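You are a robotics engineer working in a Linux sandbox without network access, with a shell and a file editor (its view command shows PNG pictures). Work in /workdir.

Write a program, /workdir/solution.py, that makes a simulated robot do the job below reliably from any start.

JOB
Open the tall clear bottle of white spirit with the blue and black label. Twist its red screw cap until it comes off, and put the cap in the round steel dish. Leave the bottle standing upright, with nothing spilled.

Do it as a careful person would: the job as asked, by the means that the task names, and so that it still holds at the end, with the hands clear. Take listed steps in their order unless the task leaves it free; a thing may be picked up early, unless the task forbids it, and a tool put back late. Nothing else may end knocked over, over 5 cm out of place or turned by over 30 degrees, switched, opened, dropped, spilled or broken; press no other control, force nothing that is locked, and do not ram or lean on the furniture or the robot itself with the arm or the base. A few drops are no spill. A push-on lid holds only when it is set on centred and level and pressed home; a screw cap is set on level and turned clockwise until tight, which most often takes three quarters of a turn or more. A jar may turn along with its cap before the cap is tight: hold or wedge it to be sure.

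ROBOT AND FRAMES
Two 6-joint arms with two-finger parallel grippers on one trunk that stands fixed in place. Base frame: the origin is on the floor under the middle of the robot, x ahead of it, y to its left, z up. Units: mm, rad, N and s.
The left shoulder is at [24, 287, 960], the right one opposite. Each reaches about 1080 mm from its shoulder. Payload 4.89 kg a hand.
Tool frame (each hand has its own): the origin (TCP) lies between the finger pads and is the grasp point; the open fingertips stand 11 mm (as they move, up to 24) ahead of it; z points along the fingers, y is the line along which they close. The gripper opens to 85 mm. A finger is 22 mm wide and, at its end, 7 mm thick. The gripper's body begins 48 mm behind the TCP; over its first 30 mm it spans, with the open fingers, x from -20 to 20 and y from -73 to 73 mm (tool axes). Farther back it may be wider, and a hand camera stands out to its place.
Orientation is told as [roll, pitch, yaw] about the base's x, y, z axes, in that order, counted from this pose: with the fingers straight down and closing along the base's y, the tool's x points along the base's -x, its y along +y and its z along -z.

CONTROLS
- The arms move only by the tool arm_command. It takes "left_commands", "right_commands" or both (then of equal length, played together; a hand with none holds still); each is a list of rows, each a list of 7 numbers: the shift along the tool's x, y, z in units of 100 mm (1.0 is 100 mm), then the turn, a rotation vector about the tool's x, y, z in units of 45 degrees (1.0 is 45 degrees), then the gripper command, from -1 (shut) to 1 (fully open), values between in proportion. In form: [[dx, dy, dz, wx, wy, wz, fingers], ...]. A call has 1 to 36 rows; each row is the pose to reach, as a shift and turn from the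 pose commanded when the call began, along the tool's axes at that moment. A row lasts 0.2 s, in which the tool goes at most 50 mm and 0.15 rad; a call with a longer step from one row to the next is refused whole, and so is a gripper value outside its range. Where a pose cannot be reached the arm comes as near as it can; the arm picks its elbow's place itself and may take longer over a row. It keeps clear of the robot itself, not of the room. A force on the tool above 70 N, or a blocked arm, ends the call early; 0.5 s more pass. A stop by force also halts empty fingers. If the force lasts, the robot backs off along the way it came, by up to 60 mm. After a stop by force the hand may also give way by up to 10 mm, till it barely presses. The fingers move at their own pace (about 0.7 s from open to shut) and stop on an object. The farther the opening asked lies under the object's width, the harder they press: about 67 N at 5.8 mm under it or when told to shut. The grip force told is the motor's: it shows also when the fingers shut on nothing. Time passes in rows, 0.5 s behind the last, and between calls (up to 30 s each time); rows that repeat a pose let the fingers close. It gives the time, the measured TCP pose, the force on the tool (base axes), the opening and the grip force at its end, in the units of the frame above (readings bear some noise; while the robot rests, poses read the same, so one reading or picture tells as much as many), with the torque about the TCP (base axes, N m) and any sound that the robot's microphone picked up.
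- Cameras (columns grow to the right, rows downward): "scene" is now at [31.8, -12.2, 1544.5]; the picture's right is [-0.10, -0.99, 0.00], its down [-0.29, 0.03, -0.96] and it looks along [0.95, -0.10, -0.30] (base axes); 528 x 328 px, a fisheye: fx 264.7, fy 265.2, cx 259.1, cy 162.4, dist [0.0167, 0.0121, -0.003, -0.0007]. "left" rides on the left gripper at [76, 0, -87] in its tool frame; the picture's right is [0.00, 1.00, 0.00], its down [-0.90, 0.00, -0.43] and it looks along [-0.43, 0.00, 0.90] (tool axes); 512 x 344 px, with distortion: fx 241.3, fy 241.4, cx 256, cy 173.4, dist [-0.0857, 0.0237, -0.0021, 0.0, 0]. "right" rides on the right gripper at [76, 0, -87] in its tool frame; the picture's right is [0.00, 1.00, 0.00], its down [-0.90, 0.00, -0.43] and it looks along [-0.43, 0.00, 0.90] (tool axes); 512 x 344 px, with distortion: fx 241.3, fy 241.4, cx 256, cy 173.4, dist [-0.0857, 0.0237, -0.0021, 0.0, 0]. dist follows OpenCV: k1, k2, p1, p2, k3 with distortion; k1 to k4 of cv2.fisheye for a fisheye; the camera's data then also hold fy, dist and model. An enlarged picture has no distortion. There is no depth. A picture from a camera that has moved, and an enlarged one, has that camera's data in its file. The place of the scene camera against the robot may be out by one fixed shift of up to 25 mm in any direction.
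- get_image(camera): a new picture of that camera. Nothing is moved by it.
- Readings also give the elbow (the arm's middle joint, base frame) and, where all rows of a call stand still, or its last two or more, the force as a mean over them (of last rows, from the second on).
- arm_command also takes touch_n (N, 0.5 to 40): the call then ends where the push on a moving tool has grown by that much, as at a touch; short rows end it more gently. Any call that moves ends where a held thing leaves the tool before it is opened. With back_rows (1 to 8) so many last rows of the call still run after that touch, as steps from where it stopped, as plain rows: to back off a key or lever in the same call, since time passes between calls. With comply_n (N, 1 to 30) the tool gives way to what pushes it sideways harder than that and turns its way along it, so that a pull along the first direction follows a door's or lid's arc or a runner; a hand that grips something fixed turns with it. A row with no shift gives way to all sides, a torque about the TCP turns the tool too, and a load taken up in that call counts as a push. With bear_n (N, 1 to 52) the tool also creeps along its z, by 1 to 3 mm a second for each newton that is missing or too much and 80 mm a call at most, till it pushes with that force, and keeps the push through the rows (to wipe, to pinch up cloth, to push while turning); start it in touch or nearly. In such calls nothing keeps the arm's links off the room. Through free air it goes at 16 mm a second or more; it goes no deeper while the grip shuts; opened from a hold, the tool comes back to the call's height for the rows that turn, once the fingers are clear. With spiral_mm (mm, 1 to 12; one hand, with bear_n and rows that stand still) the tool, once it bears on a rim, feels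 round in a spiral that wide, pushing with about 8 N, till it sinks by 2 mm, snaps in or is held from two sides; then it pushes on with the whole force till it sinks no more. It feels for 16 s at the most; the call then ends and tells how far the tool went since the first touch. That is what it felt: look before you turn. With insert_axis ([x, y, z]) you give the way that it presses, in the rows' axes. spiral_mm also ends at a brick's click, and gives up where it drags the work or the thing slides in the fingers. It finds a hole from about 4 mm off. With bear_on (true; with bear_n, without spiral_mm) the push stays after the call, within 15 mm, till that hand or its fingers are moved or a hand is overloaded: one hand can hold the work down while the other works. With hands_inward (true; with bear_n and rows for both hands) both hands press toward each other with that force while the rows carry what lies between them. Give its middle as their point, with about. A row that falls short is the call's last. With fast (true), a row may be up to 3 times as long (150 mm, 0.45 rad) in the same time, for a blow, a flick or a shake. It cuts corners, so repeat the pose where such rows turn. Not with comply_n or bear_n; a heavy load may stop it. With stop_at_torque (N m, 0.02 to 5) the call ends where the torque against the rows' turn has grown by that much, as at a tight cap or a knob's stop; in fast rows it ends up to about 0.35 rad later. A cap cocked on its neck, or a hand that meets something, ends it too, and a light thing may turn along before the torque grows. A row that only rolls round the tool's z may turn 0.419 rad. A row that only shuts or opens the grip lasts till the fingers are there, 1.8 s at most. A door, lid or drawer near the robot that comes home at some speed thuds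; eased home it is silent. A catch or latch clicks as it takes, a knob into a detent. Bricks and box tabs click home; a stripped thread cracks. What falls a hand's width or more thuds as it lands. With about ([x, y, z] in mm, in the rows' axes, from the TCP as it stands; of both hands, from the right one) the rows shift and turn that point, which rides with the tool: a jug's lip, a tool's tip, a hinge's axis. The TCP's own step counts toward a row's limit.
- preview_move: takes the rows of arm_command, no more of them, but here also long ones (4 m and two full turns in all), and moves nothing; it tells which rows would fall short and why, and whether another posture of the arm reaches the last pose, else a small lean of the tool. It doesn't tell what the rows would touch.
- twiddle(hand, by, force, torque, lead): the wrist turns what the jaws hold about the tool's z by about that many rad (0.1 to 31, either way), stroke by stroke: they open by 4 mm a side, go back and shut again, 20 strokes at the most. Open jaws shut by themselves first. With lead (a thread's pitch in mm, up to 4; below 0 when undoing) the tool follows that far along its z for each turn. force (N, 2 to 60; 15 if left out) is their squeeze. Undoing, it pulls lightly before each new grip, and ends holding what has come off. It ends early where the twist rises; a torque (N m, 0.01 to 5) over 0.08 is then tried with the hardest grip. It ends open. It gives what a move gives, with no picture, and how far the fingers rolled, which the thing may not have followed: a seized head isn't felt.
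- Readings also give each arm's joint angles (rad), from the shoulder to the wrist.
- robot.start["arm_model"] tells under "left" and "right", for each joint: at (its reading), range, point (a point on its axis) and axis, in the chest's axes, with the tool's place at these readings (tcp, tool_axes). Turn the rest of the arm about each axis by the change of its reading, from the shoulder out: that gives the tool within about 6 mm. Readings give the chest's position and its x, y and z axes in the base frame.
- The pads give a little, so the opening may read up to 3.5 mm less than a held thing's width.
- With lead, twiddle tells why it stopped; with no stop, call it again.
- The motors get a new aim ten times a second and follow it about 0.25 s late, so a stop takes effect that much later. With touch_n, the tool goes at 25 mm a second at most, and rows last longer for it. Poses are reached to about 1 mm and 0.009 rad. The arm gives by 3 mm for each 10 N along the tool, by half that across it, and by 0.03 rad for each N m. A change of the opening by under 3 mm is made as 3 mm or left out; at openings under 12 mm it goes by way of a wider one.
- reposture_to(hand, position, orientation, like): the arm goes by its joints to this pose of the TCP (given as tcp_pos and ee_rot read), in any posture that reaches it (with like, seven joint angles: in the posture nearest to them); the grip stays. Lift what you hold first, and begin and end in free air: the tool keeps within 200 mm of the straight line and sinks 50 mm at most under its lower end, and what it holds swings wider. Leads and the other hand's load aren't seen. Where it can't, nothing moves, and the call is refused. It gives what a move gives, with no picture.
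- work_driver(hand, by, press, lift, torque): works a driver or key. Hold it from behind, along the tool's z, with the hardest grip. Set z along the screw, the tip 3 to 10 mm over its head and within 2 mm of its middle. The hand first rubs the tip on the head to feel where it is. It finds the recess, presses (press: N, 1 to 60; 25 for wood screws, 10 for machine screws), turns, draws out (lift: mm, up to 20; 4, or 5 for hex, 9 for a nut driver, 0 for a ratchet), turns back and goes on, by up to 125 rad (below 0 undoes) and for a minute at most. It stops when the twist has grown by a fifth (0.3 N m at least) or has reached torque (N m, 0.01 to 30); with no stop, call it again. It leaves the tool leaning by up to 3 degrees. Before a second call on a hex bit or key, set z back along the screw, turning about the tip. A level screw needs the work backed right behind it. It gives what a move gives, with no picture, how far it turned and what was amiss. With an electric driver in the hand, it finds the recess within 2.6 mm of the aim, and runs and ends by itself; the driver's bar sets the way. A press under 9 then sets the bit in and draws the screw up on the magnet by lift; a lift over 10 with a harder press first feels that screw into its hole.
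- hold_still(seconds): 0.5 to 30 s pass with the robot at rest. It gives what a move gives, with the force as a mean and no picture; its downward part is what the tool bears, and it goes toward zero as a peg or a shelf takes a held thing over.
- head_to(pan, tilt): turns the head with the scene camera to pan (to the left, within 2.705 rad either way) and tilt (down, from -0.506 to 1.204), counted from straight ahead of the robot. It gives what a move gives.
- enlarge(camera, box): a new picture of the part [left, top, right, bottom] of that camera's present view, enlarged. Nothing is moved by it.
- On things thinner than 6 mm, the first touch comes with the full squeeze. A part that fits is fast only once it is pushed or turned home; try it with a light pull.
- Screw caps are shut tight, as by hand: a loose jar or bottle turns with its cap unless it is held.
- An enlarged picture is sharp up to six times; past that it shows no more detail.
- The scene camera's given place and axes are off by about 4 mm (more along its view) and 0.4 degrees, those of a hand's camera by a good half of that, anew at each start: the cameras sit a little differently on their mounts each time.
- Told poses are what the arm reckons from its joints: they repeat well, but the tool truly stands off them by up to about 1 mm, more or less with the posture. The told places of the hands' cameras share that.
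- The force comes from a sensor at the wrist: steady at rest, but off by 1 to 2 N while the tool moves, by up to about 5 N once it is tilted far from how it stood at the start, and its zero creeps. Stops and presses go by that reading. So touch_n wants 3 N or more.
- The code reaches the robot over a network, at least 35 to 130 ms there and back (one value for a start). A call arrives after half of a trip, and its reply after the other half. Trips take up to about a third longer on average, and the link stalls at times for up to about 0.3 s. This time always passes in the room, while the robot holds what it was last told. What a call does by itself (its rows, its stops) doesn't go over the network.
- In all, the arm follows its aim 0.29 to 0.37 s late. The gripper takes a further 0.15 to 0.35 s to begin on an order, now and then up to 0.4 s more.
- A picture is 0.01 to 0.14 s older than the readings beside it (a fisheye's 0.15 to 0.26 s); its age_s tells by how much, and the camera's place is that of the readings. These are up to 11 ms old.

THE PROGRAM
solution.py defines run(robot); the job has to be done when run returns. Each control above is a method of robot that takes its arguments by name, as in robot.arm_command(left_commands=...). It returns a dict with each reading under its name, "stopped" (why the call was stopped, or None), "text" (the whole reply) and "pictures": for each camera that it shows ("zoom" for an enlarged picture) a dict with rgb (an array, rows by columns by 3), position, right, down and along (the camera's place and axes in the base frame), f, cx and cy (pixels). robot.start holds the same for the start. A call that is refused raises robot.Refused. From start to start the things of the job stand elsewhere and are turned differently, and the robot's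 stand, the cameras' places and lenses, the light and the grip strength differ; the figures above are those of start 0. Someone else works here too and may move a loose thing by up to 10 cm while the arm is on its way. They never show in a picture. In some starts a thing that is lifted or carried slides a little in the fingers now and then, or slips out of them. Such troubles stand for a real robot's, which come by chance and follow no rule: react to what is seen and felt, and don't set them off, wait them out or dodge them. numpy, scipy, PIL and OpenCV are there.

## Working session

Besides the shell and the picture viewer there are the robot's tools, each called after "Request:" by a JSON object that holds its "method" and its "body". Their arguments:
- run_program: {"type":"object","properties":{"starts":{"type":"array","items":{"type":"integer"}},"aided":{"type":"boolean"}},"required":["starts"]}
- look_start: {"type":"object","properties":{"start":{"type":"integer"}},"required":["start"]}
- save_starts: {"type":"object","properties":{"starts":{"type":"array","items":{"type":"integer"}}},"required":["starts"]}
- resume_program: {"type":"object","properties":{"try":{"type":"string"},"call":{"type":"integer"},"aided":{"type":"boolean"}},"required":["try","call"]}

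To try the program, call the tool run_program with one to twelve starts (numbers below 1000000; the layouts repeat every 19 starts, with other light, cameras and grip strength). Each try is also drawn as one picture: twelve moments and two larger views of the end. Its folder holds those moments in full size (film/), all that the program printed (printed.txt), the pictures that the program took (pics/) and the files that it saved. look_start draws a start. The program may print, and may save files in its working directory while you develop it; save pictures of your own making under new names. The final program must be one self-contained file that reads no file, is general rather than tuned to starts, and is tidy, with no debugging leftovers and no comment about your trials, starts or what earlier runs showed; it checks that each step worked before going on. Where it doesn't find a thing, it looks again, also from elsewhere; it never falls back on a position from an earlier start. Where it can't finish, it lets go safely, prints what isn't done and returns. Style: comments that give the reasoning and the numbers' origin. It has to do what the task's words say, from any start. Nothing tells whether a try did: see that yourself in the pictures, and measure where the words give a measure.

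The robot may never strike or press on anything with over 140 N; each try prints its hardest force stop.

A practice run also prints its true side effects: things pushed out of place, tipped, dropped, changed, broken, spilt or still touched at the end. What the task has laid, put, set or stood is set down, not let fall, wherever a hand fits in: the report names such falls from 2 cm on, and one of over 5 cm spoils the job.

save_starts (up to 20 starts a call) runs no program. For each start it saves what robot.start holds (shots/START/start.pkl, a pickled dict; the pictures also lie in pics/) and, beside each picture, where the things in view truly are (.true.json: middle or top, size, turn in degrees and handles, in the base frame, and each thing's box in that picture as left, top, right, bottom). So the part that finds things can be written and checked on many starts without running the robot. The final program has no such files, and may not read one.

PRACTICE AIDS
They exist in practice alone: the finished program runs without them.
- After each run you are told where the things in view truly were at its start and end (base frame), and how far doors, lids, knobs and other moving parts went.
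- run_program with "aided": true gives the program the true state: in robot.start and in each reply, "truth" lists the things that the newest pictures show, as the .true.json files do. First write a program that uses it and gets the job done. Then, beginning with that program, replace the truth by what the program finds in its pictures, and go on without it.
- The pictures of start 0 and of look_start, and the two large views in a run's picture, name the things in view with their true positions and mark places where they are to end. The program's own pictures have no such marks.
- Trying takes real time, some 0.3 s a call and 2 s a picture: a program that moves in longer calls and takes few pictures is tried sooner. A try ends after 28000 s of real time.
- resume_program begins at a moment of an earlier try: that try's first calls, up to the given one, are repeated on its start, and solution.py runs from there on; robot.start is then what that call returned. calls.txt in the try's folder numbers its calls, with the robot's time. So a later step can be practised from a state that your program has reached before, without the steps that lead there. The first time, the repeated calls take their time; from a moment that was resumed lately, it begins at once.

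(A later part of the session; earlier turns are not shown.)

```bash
cat > dev.py <<'E'


# ================= development wrapper (not part of the final program)
import functools as _ft, pickle as _pk, time as _tm
np.set_printoptions(precision=1, suppress=True, linewidth=220)
_log = open('log.txt', 'w'); _T = {}; _J = []; _pics = []
def _w(*a): print(*a, file=_log, flush=True)
class _Spy:
    def __init__(s, r): s.r = r; s.start = r.start; s.Refused = r.Refused; s.n = 0
    def __getattr__(s, name):
        def f(**kw):
            s.n += 1
            out = getattr(s.r, name)(**kw)
            t = out.get('truth')
            for x in (t['things'] if isinstance(t, dict) else t or []):
                _T[x['name']] = x
            if name == 'enlarge':
                _pics.append((s.n, kw['camera'], out['pictures']['zoom'], {k: v for k, v in _T.items() if k in ('lid', 'white spirit bottle', 'steel parts dish')}, {k: v.copy() for k, v in _J[0].camera_shift.items()}))
            if name in ('arm_command', 'twiddle'):
                h = kw.get('hand') or ('left' if 'left_commands' in kw else 'right')
                ex = [l for l in out['text'].split('\n') if 'joints allow' not in l and not l.startswith(('left_', 'right_', 'time_s', 'chest', 'head'))]
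                _w('    #%d %.1f %s %s' % (s.n, out['time_s'], name[:3], h[0]), out[h + '_tcp_pos'], 'F', out[h + '_force'], 'Mz', out[h + '_moment'][2], 'w', out[h + '_gripper_width'], out[h + '_finger_force'], 'q', out[h + '_joint angles'][3], out[h + '_joint angles'][6], [e[:110] for e in ex] or '')
            return out
        return f
def _short(v):
    if isinstance(v, dict): return 'pic'
    if isinstance(v, (tuple, list)): return '(' + ','.join(_short(x) for x in v) + ')'
    if isinstance(v, np.ndarray): return str(v) if v.size < 4 else 'arr'
    return '%.2f' % v if isinstance(v, float) else str(v)
def _wrap(name):
    g = getattr(Job, name)
    @_ft.wraps(g)
    def f(self, *a, **k):
        r = g(self, *a, **k); e = ''
        b, d = _T.get('white spirit bottle'), _T.get('steel parts dish')
        if 'dish' in name and self.rim is not None: e = 'rim %s' % self.rim + (' err %s' % (self.rim[:2] - d['centre'][:2]) if d else '')
        elif self.top is not None: e = 'top %s' % self.top + (' err %s tilt %s yaw %s' % (self.top - b['centre'] - [0, 0, 125], b['tilt'], b['yaw']) if b else '')
        if name in ('calibrate', 'measure_scene'): e += ' shift %s' % {c[0]: str(v) for c, v in self.camera_shift.items()}
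        if name in ('take_bottle',) and b and r: e += ' tcp-axis(tool) %s' % (self.pose(a[0])[1].T @ (self.pose(a[0])[0] - at_height(b['centre'], self.pose(a[0])[0][2])))
        if 'cap' in name and 'lid' in _T: e += ' lid %s %s' % (_T['lid']['centre'], _T['lid'].get('tilt'))
        _w('#%d %s%s -> %s' % (self.robot.n, name, _short(a), _short(r)), e)
        return r
    setattr(Job, name, f)
for _n in ('find_bottle find_dish see_dish see_bottle refind_bottle calibrate measure_scene work_spot plan take_bottle carry_bottle release_bottle '
           'return_bottle take_cap unscrew dish_pose put_cap find_cap cap_in_dish pick_up_cap grasp_loose_cap let_go').split():
    if hasattr(Job, _n): _wrap(_n)
_fr = find_rim
def find_rim(*a):
    r = _fr(*a); _w('      rim score %.2f' % r[1], r[0]); return r
_init = Job.__init__
def _i(self, robot): _J.append(self); _init(self, robot)
Job.__init__ = _i
_run = run
def run(robot):
    try: _run(_Spy(robot))
    finally:
        j = _J[0]; _pk.dump(dict(pics=_pics, edge=j.behind_edge, clutter=j.from_clutter), open('dev.pkl', 'wb'))
E
cat core.py dev.py > solution.py; cat > t6.py <<'E'
import pickle,numpy as np,cv2,time
from core import *
import kin
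from mont import mont
np.set_printoptions(precision=1,suppress=True,linewidth=200)
class R: pass
ims=[]
for i in range(19,31):
    D=pickle.load(open(f'runs/010_start{i}/data.pkl','rb'))
    t=np.array(D['side0']['T']['white spirit bottle']['centre'])+[0,0,125.]
    d=at_height(D['scene']['T']['steel parts dish']['centre'],842)
    t0=time.time()
    o=[[str(c[0]-t) for c in top_candidates(D[k]['pic'],SHUT_SHAPE,h)] for k,h in (('bench',None),('cap_scene',None),('side0z',None),('side1z',1046),('side2z',1046))]
    p=D['cap_scene']['pic']; top,ol=top_candidates(p,SHUT_SHAPE)[0]
    sh=fit_top([(p,ol)],SHUT_SHAPE,t,1e-3,10.)[1]
    e,c=map_bench(shifted(D['bench']['pic'],sh),t,d)
    print(i,*o,has_blue_label(p,top),sh,'edge',MAP_X[0]-e[0,70],'%.1fs'%(time.time()-t0))
    v=from_above(shifted(D['bench']['pic'],sh),np.arange(450,1200,2.5),np.arange(-700,701,2.5),800).astype(np.uint8)[...,::-1].copy()
    m=cv2.resize(((c<38)|(e<38)).astype(np.uint8),v.shape[1::-1])>0; v[m]=v[m]//2+np.array([100,0,0],np.uint8); ims.append(v[::-1,::-1].copy())
mont(ims,'m.png',3,530)
for i in range(19):
    r=R(); r.start=kin.load(i); j=Job(r); T=kin.truth(i)
    j.top=np.array(T['white spirit bottle']['centre'])+[0,0,125.]; j.rim=at_height(T['steel parts dish']['centre'],842)
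    ed={4:665,11:665,8:762,17:762,12:712}.get(i,712); j.behind_edge=CELLS[...,0]-ed; j.from_clutter=j.behind_edge*0+100
    t0=time.time(); print(i,j.top[:2],j.rim[:2],[(h[0],'%.0f'%w[0],w[1]) for h in OTHER if j.can_hold(h,j.top) for w in [j.work_spot(h)]],'%.1fs'%(time.time()-t0))
E
python3 t6.py
```

```text
19 ['[ 3.1  2.3 18.8]'] ['[-3.3  2.5 21.7]'] ['[ 7.6 -5.7  0.3]'] ['[ 0.8 -1.7  0.5]'] ['[ 0.6 -1.6  0.2]'] True [ 2.4 16.2  9. ] edge 699.9877104211245 0.2s
20 ['[ 4.9  5.2 16.4]'] ['[20.2  8.   7.1]'] ['[ 8.5 -4.5 -2.3]'] ['[ 5.6 -2.4 -0.1]'] ['[ 5.1 -2.6 -0.4]'] True [ 7.6 15.9 -2.7] edge 506.73227393366096 0.2s
21 ['[-13.9  -8.6  28.9]'] ['[-3.6 -8.6 23.4]'] ['[-0.7  0.1 -3.7]'] ['[ 1.4 -1.2  0.9]'] ['[-5.6  2.2 -4.3]'] True [-8.  18.6  8.6] edge 710.840419160393 0.2s
22 ['[ 5.6  6.1 21.7]'] ['[10.8  7.2 17.6]'] ['[ 2.1 -0.8 -2.7]'] ['[-0.3 -0.1 -0.7]'] ['[-4.4  1.5 -3.7]'] True [ 8.  20.1  2.4] edge 712.5 0.2s
23 ['[-6.6  8.1 20.6]'] ['[ 4.2  6.7 18.2]'] ['[ 5.3  1.4 -2.9]'] ['[ 1.4 -0.6 -3.5]'] ['[-0.9 -1.1 -4.2]'] True [ 7.  17.5  4.2] edge 510.7692307692307 0.2s
24 ['[14.5  3.4  9.8]'] ['[-2.5  4.4 16.7]'] ['[1.5 6.1 1.2]'] ['[-3.7  4.5  0.2]'] ['[-3.3  4.1  0.1]'] True [ 4.2 13.   6.9] edge 712.5 0.2s
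25 ['[-2.7  5.1  8.9]'] ['[0.  5.2 6.2]'] ['[ 5.4 -4.2 -0.7]'] ['[ 2.8 -1.9  0. ]'] ['[ 2.4 -2.1 -0.2]'] True [5.4 5.1 2.3] edge 527.5 0.2s
26 ['[13.6  3.1 -1.5]'] ['[0.5 3.  5.3]'] ['[ 9.3 -3.8 -1. ]'] ['[ 3.8 -1.4  0.4]'] ['[ 6.2 -2.7  2.6]'] True [3.1 4.6 1.7] edge 711.5717303738054 0.2s
27 ['[-13.4   3.7  17.3]'] ['[-8.7  4.  13.7]'] ['[ 4.  -2.8  1.5]'] ['[ 0.4 -0.1  2.8]'] ['[-2.4  1.5  0.3]'] True [4.6 7.  7.7] edge 760.0 0.2s
28 ['[30.3  8.9 -5.5]'] ['[13.   5.   3.9]'] ['[ 5.6  1.1 -1.4]'] ['[ 1.8  2.3 -0.7]'] ['[ 1.6  1.9 -0.2]'] True [ 4.6  9.8 -2.3] edge 710.0 0.2s
29 ['[5.3 1.8 7.8]'] ['[3.7 1.4 8.4]'] ['[ 6.4 -1.3  1.4]'] ['[1.7 1.3 4. ]'] ['[1.2 1.1 3.7]'] True [1.8 9.  1.5] edge 711.6409154037088 0.2s
30 ['[ 7.7  3.5 10.8]'] ['[ 7.   2.9 10.7]'] ['[11.  -6.5  0.5]'] ['[ 8.7 -5.5  5. ]'] ['[ 7.5 -4.4  4.4]'] True [ 3.5 12.6  0.8] edge 497.28522567510424 0.2s
0 [766. -44.] [ 825. -230.] [('l', '0', array([ 766.,  -44., 1046.])), ('r', '1410', array([ 780.,   30., 1046.]))] 0.0s
1 [848. 130.] [ 823. -143.] [('l', '545', array([ 770.,    0., 1046.])), ('r', '771', array([ 780.,  320., 1046.]))] 0.0s
2 [920.  48.] [ 865. -221.] [('l', '468', array([ 780.,  -30., 1046.])), ('r', '1388', array([ 770.,  230., 1046.]))] 0.0s
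3 [858. 132.] [ 794. -482.] [('l', '485', array([ 780.,  -30., 1046.])), ('r', 'inf', None)] 0.1s
4 [ 909. -102.] [748.  32.] [('l', '675', array([ 730., -390., 1046.])), ('r', '958', array([ 720.,  380., 1046.]))] 0.1s
5 [ 998. -101.] [ 810. -184.] [('l', '545', array([ 780.,  -30., 1046.])), ('r', '1354', array([ 770.,  230., 1046.]))] 0.0s
6 [961.  75.] [ 815. -131.] [('l', '680', array([ 770.,   10., 1046.])), ('r', '869', array([ 770.,  300., 1046.]))] 0.0s
7 [808.  15.] [ 826. -364.] [('l', '357', array([ 780.,  -30., 1046.])), ('r', 'inf', None)] 0.0s
8 [885.  79.] [ 884. -386.] [('l', '539', array([ 830., -140., 1046.])), ('r', 'inf', None)] 0.0s
9 [831. 148.] [ 848. -228.] [('l', '498', array([ 780.,  -30., 1046.])), ('r', '1026', array([ 831.,  148., 1046.]))] 0.0s
10 [822. 148.] [800. -54.] [('l', '1132', array([ 840., -200., 1046.])), ('r', '500', array([ 822.,  148., 1046.]))] 0.1s
11 [725.  42.] [ 813. -270.] [('l', '0', array([ 725.,   42., 1046.])), ('r', '1024', array([ 725.,   42., 1046.]))] 0.1s
12 [ 905. -140.] [ 889. -462.] [('l', '373', array([ 830., -150., 1046.])), ('r', 'inf', None)] 0.1s
13 [1019.  -23.] [ 863. -239.] [('l', '534', array([ 800.,  -80., 1046.])), ('r', 'inf', None)] 0.0s
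14 [801. 149.] [ 854. -325.] [('l', '491', array([ 780.,  -30., 1046.])), ('r', 'inf', None)] 0.0s
15 [1013.  -83.] [ 804. -108.] [('l', '992', array([ 820., -260., 1046.])), ('r', '1005', array([ 780.,  290., 1046.]))] 0.0s
16 [813. -68.] [ 831. -328.] [('l', '123', array([ 813.,  -68., 1046.])), ('r', 'inf', None)] 0.0s
17 [980.  82.] [ 853. -387.] [('l', '577', array([ 830., -140., 1046.])), ('r', 'inf', None)] 0.0s
18 [914. -47.] [ 868. -375.] [('l', '412', array([ 810., -100., 1046.])), ('r', 'inf', None)] 0.0s
```

View /workdir/m.png

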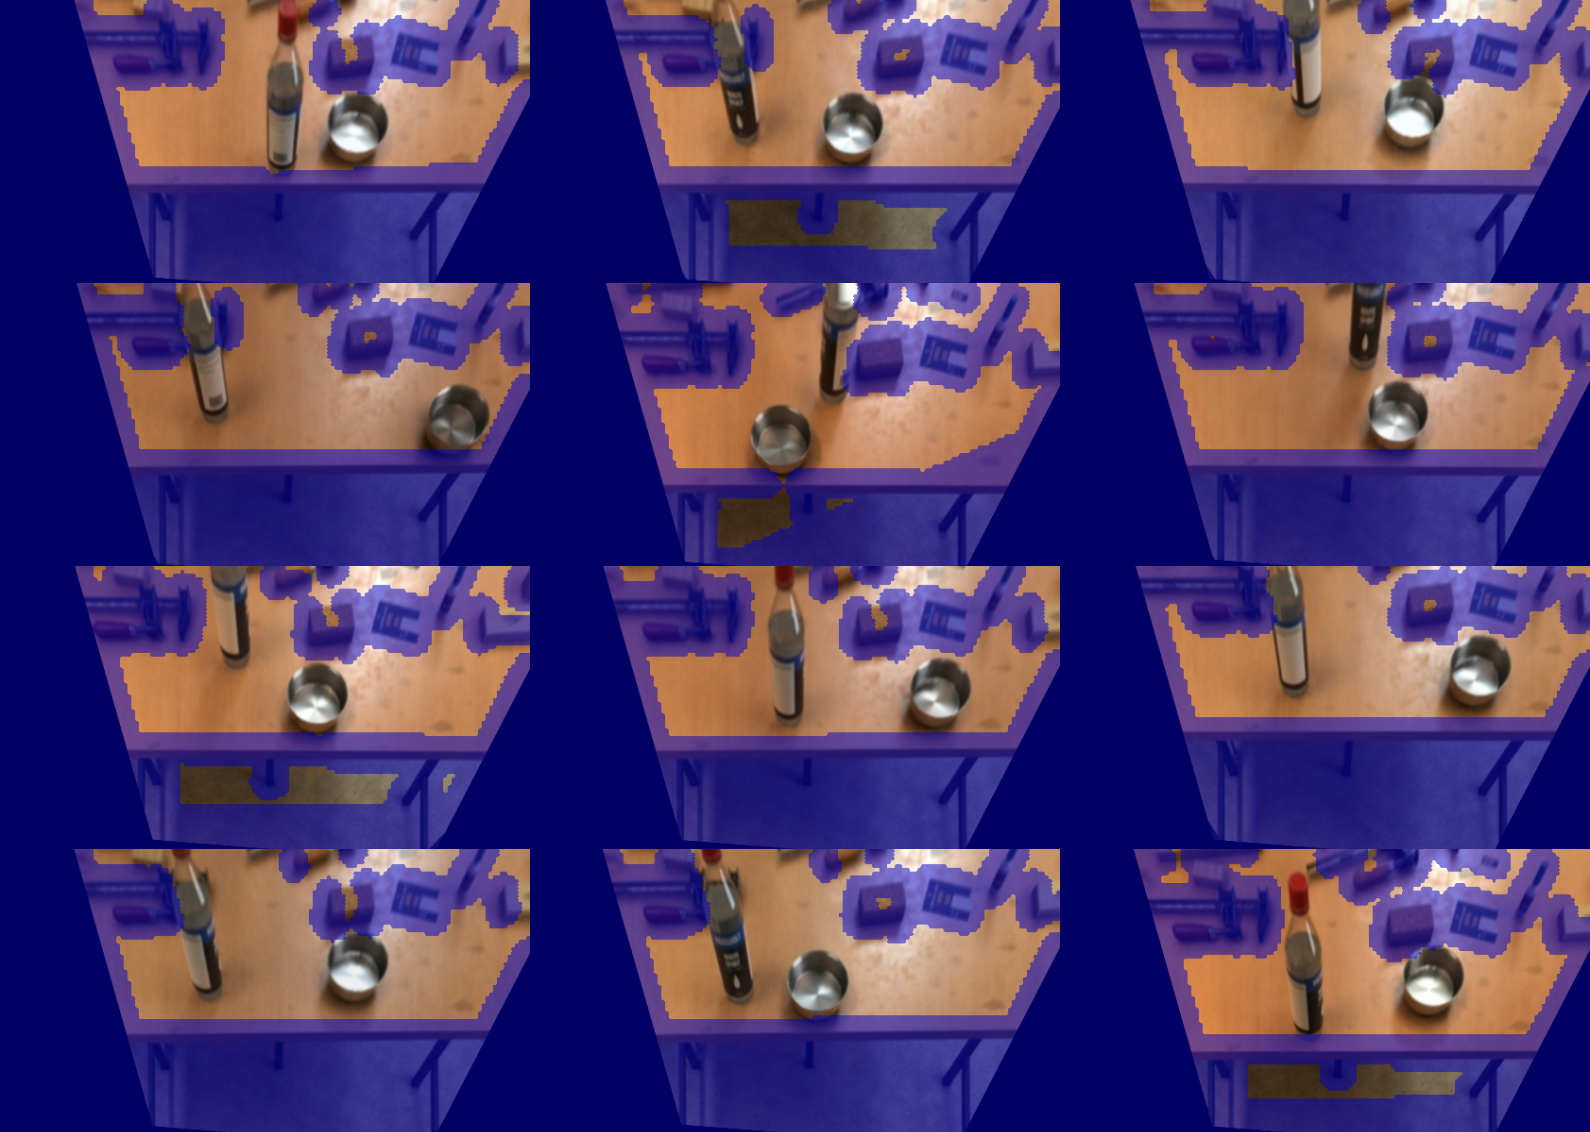

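```bash
cd /workdir && ls && wc -l core.py dev.py && sed -n 1,420p core.py
```

```text
base_aided.py
core.py
dev.py
kin.py
m.png
m0.png
m1.png
mont.py
pics
runs
shots
solution.py
start0
t1.py
t2.py
t3.py
t4.py
t5.py
t6.py
 1012 core.py
   57 dev.py
 1069 total
"""Unscrew the red cap of the white spirit bottle and put it in the steel dish.

One hand (the holder) takes the bottle from the side. The other (the twister)
takes the cap from above, unscrews it and sets it down in the dish. Fingers that
point down reach less far than level ones, so a far bottle is first brought to a
free spot on the bench, and afterwards put back where it stood.

Lengths are in mm, angles in rad, places in the base frame.
"""
import cv2
import numpy as np
from scipy import ndimage, sparse
from scipy.optimize import least_squares
from scipy.sparse.csgraph import dijkstra
from scipy.spatial.transform import Rotation

UP = np.array([0.0, 0.0, 1.0])
OTHER = {"left": "right", "right": "left"}
ANGLES = np.linspace(0, 2 * np.pi, 48, endpoint=False)
CIRCLE = np.column_stack([np.cos(ANGLES), np.sin(ANGLES), 0 * ANGLES])

# Measured sizes of the things. The bottle's place is told by its "top": the middle
# of the shut cap's upper face. The bench's height follows from it.
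BOTTLE_RADIUS, BOTTLE_HEIGHT = 38.0, 246.0
CAP_WIDTH, CAP_HEIGHT, THREAD_PITCH = 35.0, 22.0, 3.0
DISH_RADIUS, DISH_HEIGHT = 74.0, 42.0

# The holder's fingers point 20 degrees down: that gives the longest reach (the
# 242 mm hand and the 100 mm wrist link then line up) and keeps wrist and camera
# over the dish's rim. They grip the straight wall, above the centre of gravity.
HOLD_PITCH, HOLD_HEIGHT = np.radians(20), 125.0
# The thin bottle yields once it is vented, and creases at about 64 mm. Jaws set to
# 66 mm can't get there, and still press with some 25 N against the cap's 0.9 N m.
HOLD_OPENING = 66.0
# So low a carry that a bottle which slips out simply stands on the bench again.
CARRY_HEIGHT = 12.0
# Around the cap the fingertips stand 23 mm ahead of the TCP: with the TCP 4 mm over
# the cap they end just above its lower edge, so the cap meets the dish first.
CAP_GRIP = CAP_HEIGHT + 4.0
# TCP over the bottle's top, at which a held cap clears the neck by 20 mm.
OVER_TOP = 45.0
FULLY_OPEN, LOOSE_ROUND_CAP = 85.0, 55.0
# The arm is never planned straighter than this much short of its full length.
MIN_SLACK = 5.0
# More than any measuring error: a thing that is off by this much has been moved.
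MOVED = 15.0
# Cells of the bench map: 10 mm wide, over all that the arms reach ahead of the robot.
CELL = 10.0
MAP_X, MAP_Y = np.arange(450, 1200, CELL), np.arange(-700, 701, CELL)
CELLS = np.stack(np.meshgrid(MAP_X, MAP_Y, indexing="ij"), -1)


class GiveUp(Exception):
    """The job can't be carried on."""


# ---------------------------------------------------------------- geometry

def circles(*radius_and_height):
    return np.vstack([CIRCLE * radius + UP * height for radius, height in radius_and_height])


# The red parts, from the bottle's top: cap with tamper ring, and the ring that stays behind.
SHUT_SHAPE = circles((15.8, 0), (17.3, -2), (17.3, -27))
OPEN_SHAPE = circles((17.0, -23), (17.0, -27))


def at_height(xy, z):
    xy = np.asarray(xy, float)[..., :2]
    return np.concatenate([xy, np.full(xy.shape[:-1] + (1,), z)], -1)


def apart(a, b):
    """Distance as seen from above."""
    return np.linalg.norm(np.asarray(a)[..., :2] - np.asarray(b)[..., :2], axis=-1)


def level(yaw):
    return np.array([np.cos(yaw), np.sin(yaw), 0.0])


def tool_axes(yaw, pitch=np.pi / 2, roll=0.0):
    """Fingers toward yaw and pitched down; at roll 0 the camera is under or behind them."""
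    z = level(yaw) * np.cos(pitch) - UP * np.sin(pitch)
    y = level(yaw + np.pi / 2)
    return np.column_stack([np.cross(y, z), y, z]) @ Rotation.from_rotvec(UP * roll).as_matrix()


def clearance(balls, others):
    """Least gap between two sets of balls, each [..., ball, (x, y, z, radius)]."""
    a, b = balls[..., :, None, :], others[..., None, :, :]
    gaps = np.linalg.norm(a[..., :3] - b[..., :3], axis=-1) - a[..., 3] - b[..., 3]
    return gaps.min(axis=(-2, -1))


def as_balls(centres_and_radii):
    return np.stack([np.concatenate([c, np.full(c.shape[:-1] + (1,), r)], -1)
                     for c, r in centres_and_radii], -2)


def bottle_balls(top):
    return as_balls([(top - UP * depth, radius)
                     for depth, radius in ((15, 20), (85, 40), (135, 40), (190, 40))])


class Arm:
    """Reach and bulk of one arm, from the robot's own arm model. Takes arrays of places."""

    # Balls round fingers, knuckles, body, camera and cable box (tool frame, and radius).
    HAND = ((0, 0, 0, 35), (0, 50, -45, 28), (0, -50, -45, 28), (0, 0, -80, 45),
            (0, 0, -130, 45), (0, 0, -185, 45), (76, 0, -100, 30), (-50, 0, -95, 25))

    def __init__(self, start, hand):
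        model = start["arm_model"][hand]
        point, axis = np.array(model["point"]), np.array(model["axis"])
        to_tcp, fingers = np.array(model["tcp"]) - point[5], np.array(model["tool_axes"][2])
        self.shoulder = np.array(start["chest position"]) + at_height(point[0], point[1][2])
        self.length = sum(np.linalg.norm(np.cross(point[j] - point[i], axis[1]))
                          for i, j in ((1, 3), (3, 4)))
        self.side_offset = (point[5] - point[0]) @ axis[1]
        self.hand_length = to_tcp @ fingers
        self.wrist_link = abs(to_tcp @ axis[5])
        self.roll_sign = np.sign(axis[6] @ fingers)

    def bearing(self, place):
        return np.arctan2(place[..., 1] - self.shoulder[1], place[..., 0] - self.shoulder[0])

    def heading(self, wrist):
        """Yaw of the plane that the arm bends in; the wrist lies beside that plane."""
        return self.bearing(wrist) - np.arcsin(self.side_offset / apart(wrist, self.shoulder))

    def wrist_joints(self, pos, rot):
        last = pos - self.hand_length * rot[:, 2]
        heading = self.heading(last)
        across = np.stack([-np.sin(heading), np.cos(heading), 0 * heading], -1)
        link = np.cross(rot[:, 2], across)
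        middle = last - self.wrist_link * link / np.linalg.norm(link, axis=-1, keepdims=True)
        return middle - self.side_offset * across, middle, last

    def slack(self, pos, rot):
        """By how much the arm stays short of being stretched straight."""
        first = self.wrist_joints(pos, rot)[0]
        return self.length - np.linalg.norm(first - self.shoulder, axis=-1)

    def within_reach(self, pos, rot):
        """The place itself, or else drawn level toward the shoulder until it is reached."""
        while self.slack(pos, rot) < MIN_SLACK and apart(pos, self.shoulder) > 400:
            pos = pos - 5 * level(self.bearing(pos))
        return pos

    def balls(self, pos, rot):
        joints = self.wrist_joints(pos, rot)
        inward = self.shoulder - joints[0]
        forearm = joints[0] + 100 * inward / np.linalg.norm(inward, axis=-1, keepdims=True)
        return as_balls([(pos + rot @ ball[:3], ball[3]) for ball in self.HAND]
                        + [(joint, 55) for joint in (*joints, forearm)])


# ---------------------------------------------------------------- pictures

def camera_axes(pic):
    return np.column_stack([pic["right"], pic["down"], pic["along"]])


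def shifted(pic, shift):
    """The picture with its camera's place corrected along the camera's own axes."""
    return {**pic, "position": pic["position"] + camera_axes(pic) @ shift}


def project(pic, points):
    """Pixels of points, by OpenCV's lens models (without the tiny tangential terms)."""
    x, y, z = np.moveaxis((points - pic["position"]) @ camera_axes(pic), -1, 0)
    k = pic.get("dist", np.zeros(4))
    if pic.get("model") == "fisheye":
        off_axis = np.hypot(x, y) + 1e-9
        angle = np.arctan2(off_axis, z)
        scale = angle * np.polyval([*k[3::-1], 1], angle ** 2) / off_axis
    else:
        z = np.maximum(z, 1.0)
        scale = np.polyval([k[1], k[0], 1], (x * x + y * y) / (z * z)) / z
    return np.stack([pic["cx"] + pic["f"] * x * scale,
                     pic["cy"] + pic.get("fy", pic["f"]) * y * scale], -1)


def sight_lines(pic, pixels):
    """Directions through pixels of an enlarged picture, which has no distortion."""
    rays = at_height((pixels - [pic["cx"], pic["cy"]]) / pic["f"], 1.0) @ camera_axes(pic).T
    return rays / np.linalg.norm(rays, axis=-1, keepdims=True)


def on_plane(pic, pixels, z):
    rays = sight_lines(pic, pixels)
    return pic["position"] + rays * (z - pic["position"][2]) / np.minimum(rays[..., 2:], -1e-3)


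def from_above(pic, xs, ys, z):
    """The level plane at height z as a map, with rows along xs and columns along ys."""
    pixels = project(pic, at_height(np.stack(np.meshgrid(xs, ys, indexing="ij"), -1), z))
    smooth = cv2.GaussianBlur(pic["rgb"].astype(np.float32), (0, 0), 1.0)
    return cv2.remap(smooth, pixels.astype(np.float32), None, cv2.INTER_LINEAR)


def warmth(rgb):
    """About 0.4 on the orange bench, and under 0.2 on steel and on the floor."""
    return (rgb[..., 0] - rgb[..., 2]) / (rgb[..., 0] + rgb[..., 2] + 20)


def red_outlines(pic):
    """Outlines of pure red patches. Red has as little green as blue, unlike orange wood:
    this measure is about 0.6 on the cap and under 0.2 on wood, so the cut lies between."""
    r, g, b = np.moveaxis(cv2.GaussianBlur(pic["rgb"].astype(np.float32), (0, 0), 0.8), -1, 0)
    red = ((r - np.maximum(g, b) - np.abs(g - b)) / (r + 20) > 0.3).astype(np.uint8)
    red = cv2.morphologyEx(red, cv2.MORPH_CLOSE, np.ones((7, 7), np.uint8))  # bridge highlights
    found = cv2.findContours(red, cv2.RETR_EXTERNAL, cv2.CHAIN_APPROX_NONE)[0]
    return [outline[:, 0].astype(float) for outline in found if len(outline) > 30]


def misfit(pic, outline, top, shape):
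    """How far (mm) the shape's silhouette overshoots the outline, all round. The side
    toward the bottle's foot hardly counts: there the red is seen through the neck."""
    ways = CIRCLE[::3, :2]
    footward = project(pic, top - 20 * UP) - project(pic, top)
    weight = np.where(ways @ footward > 0.5 * np.linalg.norm(footward), 0.1, 1.0)
    over = (project(pic, top + shape) @ ways.T).max(0) - (outline @ ways.T).max(0) - 0.5
    return weight * over * np.linalg.norm(top - pic["position"]) / pic["f"]


def fit_top(sightings, shape, guess, spread, camera_spread=1e-3):
    """Fit the bottle's top, and the camera's shift, to pairs of picture and outline.
    The spreads say how well each is known beforehand; outlines are good to 0.5 mm.
    Gives both, and the misfit that is left."""
    def misfits(x):
        return np.concatenate([misfit(shifted(pic, x[3:]), outline, guess + x[:3], shape)
                               for pic, outline in sightings])

    known = np.r_[np.broadcast_to(spread, 3), [camera_spread] * 3]
    x = least_squares(lambda x: np.r_[misfits(x) / 0.5, x / known], np.zeros(6),
                      loss="soft_l1", x_scale=np.minimum(known, 5)).x
    return guess + x[:3], x[3:], np.sqrt(np.mean(misfits(x) ** 2))


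def top_candidates(pic, shape, height=None):
    """(top, outline) for each red patch that has the shape's form, best first.
    A patch's width tells its range; with a height given, its place must agree."""
    found = []
    for outline in red_outlines(pic):
        width = np.ptp(outline[:, 0]) + 1
        ray = sight_lines(pic, (outline.min(0) + outline.max(0)) / 2)
        guess = pic["position"] + ray * CAP_WIDTH * pic["f"] / width - UP * shape[:, 2].mean()
        if height is not None:
            if abs(guess[2] - height) > 0.2 * np.linalg.norm(guess - pic["position"]):
                continue
            guess = at_height(guess, height)
        spread = (500, 500, 500 if height is None else 1.0)
        top, _, left_over = fit_top([(pic, outline)], shape, guess, spread)
        if left_over < 1.5 and (height is None or abs(top[2] - height) < 8):
            found.append((left_over, top, outline))
    return [entry[1:] for entry in sorted(found, key=lambda entry: entry[0])]


def silhouette(pic, points):
    mask = np.zeros(pic["rgb"].shape[:2], np.uint8)
    return cv2.fillConvexPoly(mask, cv2.convexHull(project(pic, points).astype(np.int32)), 1) > 0


def has_blue_label(pic, top):
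    """The label's blue band runs all round, and fills about a tenth of the bottle's
    silhouette between 90 and 140 mm under the top."""
    inside = silhouette(pic, top + circles((BOTTLE_RADIUS, -90), (BOTTLE_RADIUS, -140)))
    r, _, b = pic["rgb"][inside].astype(float).T
    return np.sum(b > 1.3 * r + 10) > 0.02 * max(len(b), 1000)


def find_rim(pic, near, search):
    """The dish's rim within search of near, at near's height: the circle that is greyer
    just inside than just outside all the way round. Gives its middle and the share of
    the circle that agrees. Polished steel mirrors the bench, so colour alone won't do."""
    step, border = 3.0, 30
    offsets = np.arange(-search - step * border, search + step * border, step)
    xs, ys = near[0] + offsets, near[1] + offsets
    warm = cv2.GaussianBlur(warmth(from_above(pic, xs, ys, near[2])), (0, 0), 0.6)
    size = len(offsets) - 2 * border

    def around(radius, way):
        i, j = np.round(way[:2] * radius / step).astype(int) + border
        return warm[i:i + size, j:j + size]

    votes = [np.clip((around(DISH_RADIUS + 7, way) - around(DISH_RADIUS - 6, way)) / 0.08, -1, 1)
             for way in CIRCLE]
    score = cv2.GaussianBlur(np.mean(votes, 0), (0, 0), 0.8)
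    i, j = np.unravel_index(score.argmax(), score.shape)
    return np.array([xs[i + border], ys[j + border], near[2]]), score[i, j]


def map_bench(pic, top, rim):
    """For each cell, how far it lies behind the bench's front edge, and how far from
    clutter. The picture is one of the scene camera, round the bottle."""
    bench, step = top[2] - BOTTLE_HEIGHT, 2.5
    xs, ys = np.arange(MAP_X[0], MAP_X[-1] + 1, step), np.arange(MAP_Y[0], MAP_Y[-1] + 1, step)
    view = from_above(pic, xs, ys, bench)
    warm, light = warmth(view), np.log(view.sum(-1) + 30)

    # Going away from the robot, the grey floor gives way to the bench's warm front face,
    # and within 60 mm that to its brighter top. Strips 50 mm wide outvote legs and things.
    def rise(profile):
        return np.convolve(profile, [1, 1, 0, -1, -1], "same")

    edge = []
    for y in np.arange(-250, 251, 50) + top[1]:
        strip = np.abs(ys - y) < 25
        warmer, lighter = (rise(np.median(image[:, strip], 1)) for image in (warm, light))
        face = np.argmax((warmer > 0.5 * warmer[xs < top[0]].max()) & (warm[:, strip].mean(1) > 0.25))
        edge.append((y, xs[face + 5 + np.argmax(lighter[face + 5:face + 24])]))
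    y, x = np.array(edge).T
    i, j = np.triu_indices(len(y), 1)
    slope = np.median((x[j] - x[i]) / (y[j] - y[i]))
    front = np.median(x - slope * y) + slope * ys
    behind_edge = (xs[:, None] - front) / np.hypot(1, slope)

    # The bench top is smooth, so sharp changes of light (over 12 % a step) outline things.
    # Bottle and dish are left out, as they move; what isn't in view counts as taken.
    known = silhouette(pic, top + circles((55, 10), (55, -BOTTLE_HEIGHT)))
    known |= silhouette(pic, rim + circles((DISH_RADIUS + 20, 0), (DISH_RADIUS + 20, -DISH_HEIGHT)))
    known = from_above({**pic, "rgb": known}, xs, ys, bench) > 0.5
    sharp = np.hypot(*np.gradient(cv2.GaussianBlur(light, (0, 0), 1.0))) > 0.12
    clutter = (sharp & ~known & (behind_edge > 15)) | (view.sum(-1) == 0)
    every = int(CELL / step)
    return (behind_edge[::every, ::every],
            ndimage.distance_transform_edt(~clutter, sampling=step)[::every, ::every])


def loose_caps(pic, bench):
    """Middle and yaw of the longer side, for each red patch that could be the cap on the
    bench: 35 mm across if it stands, 35 by 22 if it lies, longer when seen at a slant."""
    found = []
    for outline in red_outlines(pic):
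        points = on_plane(pic, outline, bench + 13)[:, :2].astype(np.float32)
        middle, sides, degrees = cv2.minAreaRect(points)
        if 18 < min(sides) < 48 and 30 < max(sides) < 68:
            yaw = np.radians(degrees + (90 if sides[1] > sides[0] else 0))
            found.append((at_height(middle, bench), yaw))
    return found


def cheapest_ways(cost, start):
    """Cost of the way from start to each cell, and a function that gives a way's cells.
    Knight's moves besides the eight plain ones make the ways nearly straight."""
    index = np.arange(cost.size).reshape(cost.shape)
    inner, flat = index[2:-2, 2:-2].ravel(), cost.ravel()
    moves = ((0, 1), (1, 0), (1, 1), (1, -1), (1, 2), (1, -2), (2, 1), (2, -1))
    source = np.tile(inner, len(moves))
    target = np.concatenate([inner + i * cost.shape[1] + j for i, j in moves])
    length = np.repeat([CELL * np.hypot(*move) for move in moves], len(inner))
    graph = sparse.coo_matrix((length * (flat[source] + flat[target]) / 2, (source, target)),
                              shape=(cost.size, cost.size))
    total, before = dijkstra(graph, directed=False, indices=apart(CELLS, start).argmin(),
                             return_predecessors=True)

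    def way_to(goal):
        way = [apart(CELLS, goal).argmin()]
        while before[way[-1]] >= 0:
            way.append(before[way[-1]])
        return CELLS.reshape(-1, 2)[way[::-1]]

    return total.reshape(cost.shape), way_to


def lack(room, wanted):
    """A cost that grows as room falls short of what is wanted: 1 at 10 mm short, 4 at 20."""
    return (np.maximum(wanted - room, 0) / 10) ** 2


# ---------------------------------------------------------------- the robot

class Body:
    """Moves and pictures, in the base frame."""

    def __init__(self, robot):
        self.robot, self.now = robot, robot.start
        self.arm = {hand: Arm(robot.start, hand) for hand in OTHER}
        self.opening = dict.fromkeys(OTHER, FULLY_OPEN)
        self.start_pose = {hand: self.pose(hand) for hand in OTHER}
        self.views = dict(robot.start["pictures"])
        self.camera_shift = {camera: np.zeros(3) for camera in self.views}

    def pose(self, hand):
        turn = Rotation.from_euler("xyz", self.now[hand + "_ee_rot"]).as_matrix()
        return np.array(self.now[hand + "_tcp_pos"]), turn @ np.diag([-1.0, 1.0, -1.0])

    def command(self, hand, shift, turn, rows, **options):
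        """Shift and turn along the tool's axes in even rows. False if it was stopped."""
        whole = np.r_[np.asarray(shift) / 100, np.asarray(turn) / (np.pi / 4)]
        jaws = 2 * self.opening[hand] / FULLY_OPEN - 1
        commands = [(whole * (row + 1) / rows).tolist() + [jaws] for row in range(rows)]
        self.now = self.robot.arm_command(**{hand + "_commands": commands}, **options)
        return self.now["stopped"] is None

    def move(self, hand, pos, rot=None, step=40.0, **options):
        """Go straight to a pose, step mm a row (and 0.13 rad, of the 0.15 allowed)."""
        here, axes = self.pose(hand)
        shift = axes.T @ (pos - here)
        turn = Rotation.from_matrix(axes.T @ (axes if rot is None else rot)).as_rotvec()
        rows = np.ceil(max(np.linalg.norm(shift) / step, np.linalg.norm(turn) / 0.13, 1))
        return self.command(hand, shift, turn, int(min(rows, 36)), **options)

    def go(self, hand, pos, rot=None, step=40.0):
        """A move through free air, which has to arrive."""
        for _ in range(2):
            if not self.move(hand, pos, rot, step):
                break
            if np.linalg.norm(self.pose(hand)[0] - pos) < 5:
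                return
        raise GiveUp(f"the {hand} hand didn't get to {np.round(pos)} ({self.now['stopped']})")

    def roll(self, hand):
        """Roll about the fingers, from the middle of the last joint's range."""
        return self.arm[hand].roll_sign * self.now[hand + "_joint angles"][6]

    def roll_to(self, hand, roll, step=0.4):
        turn = roll - self.roll(hand)
```

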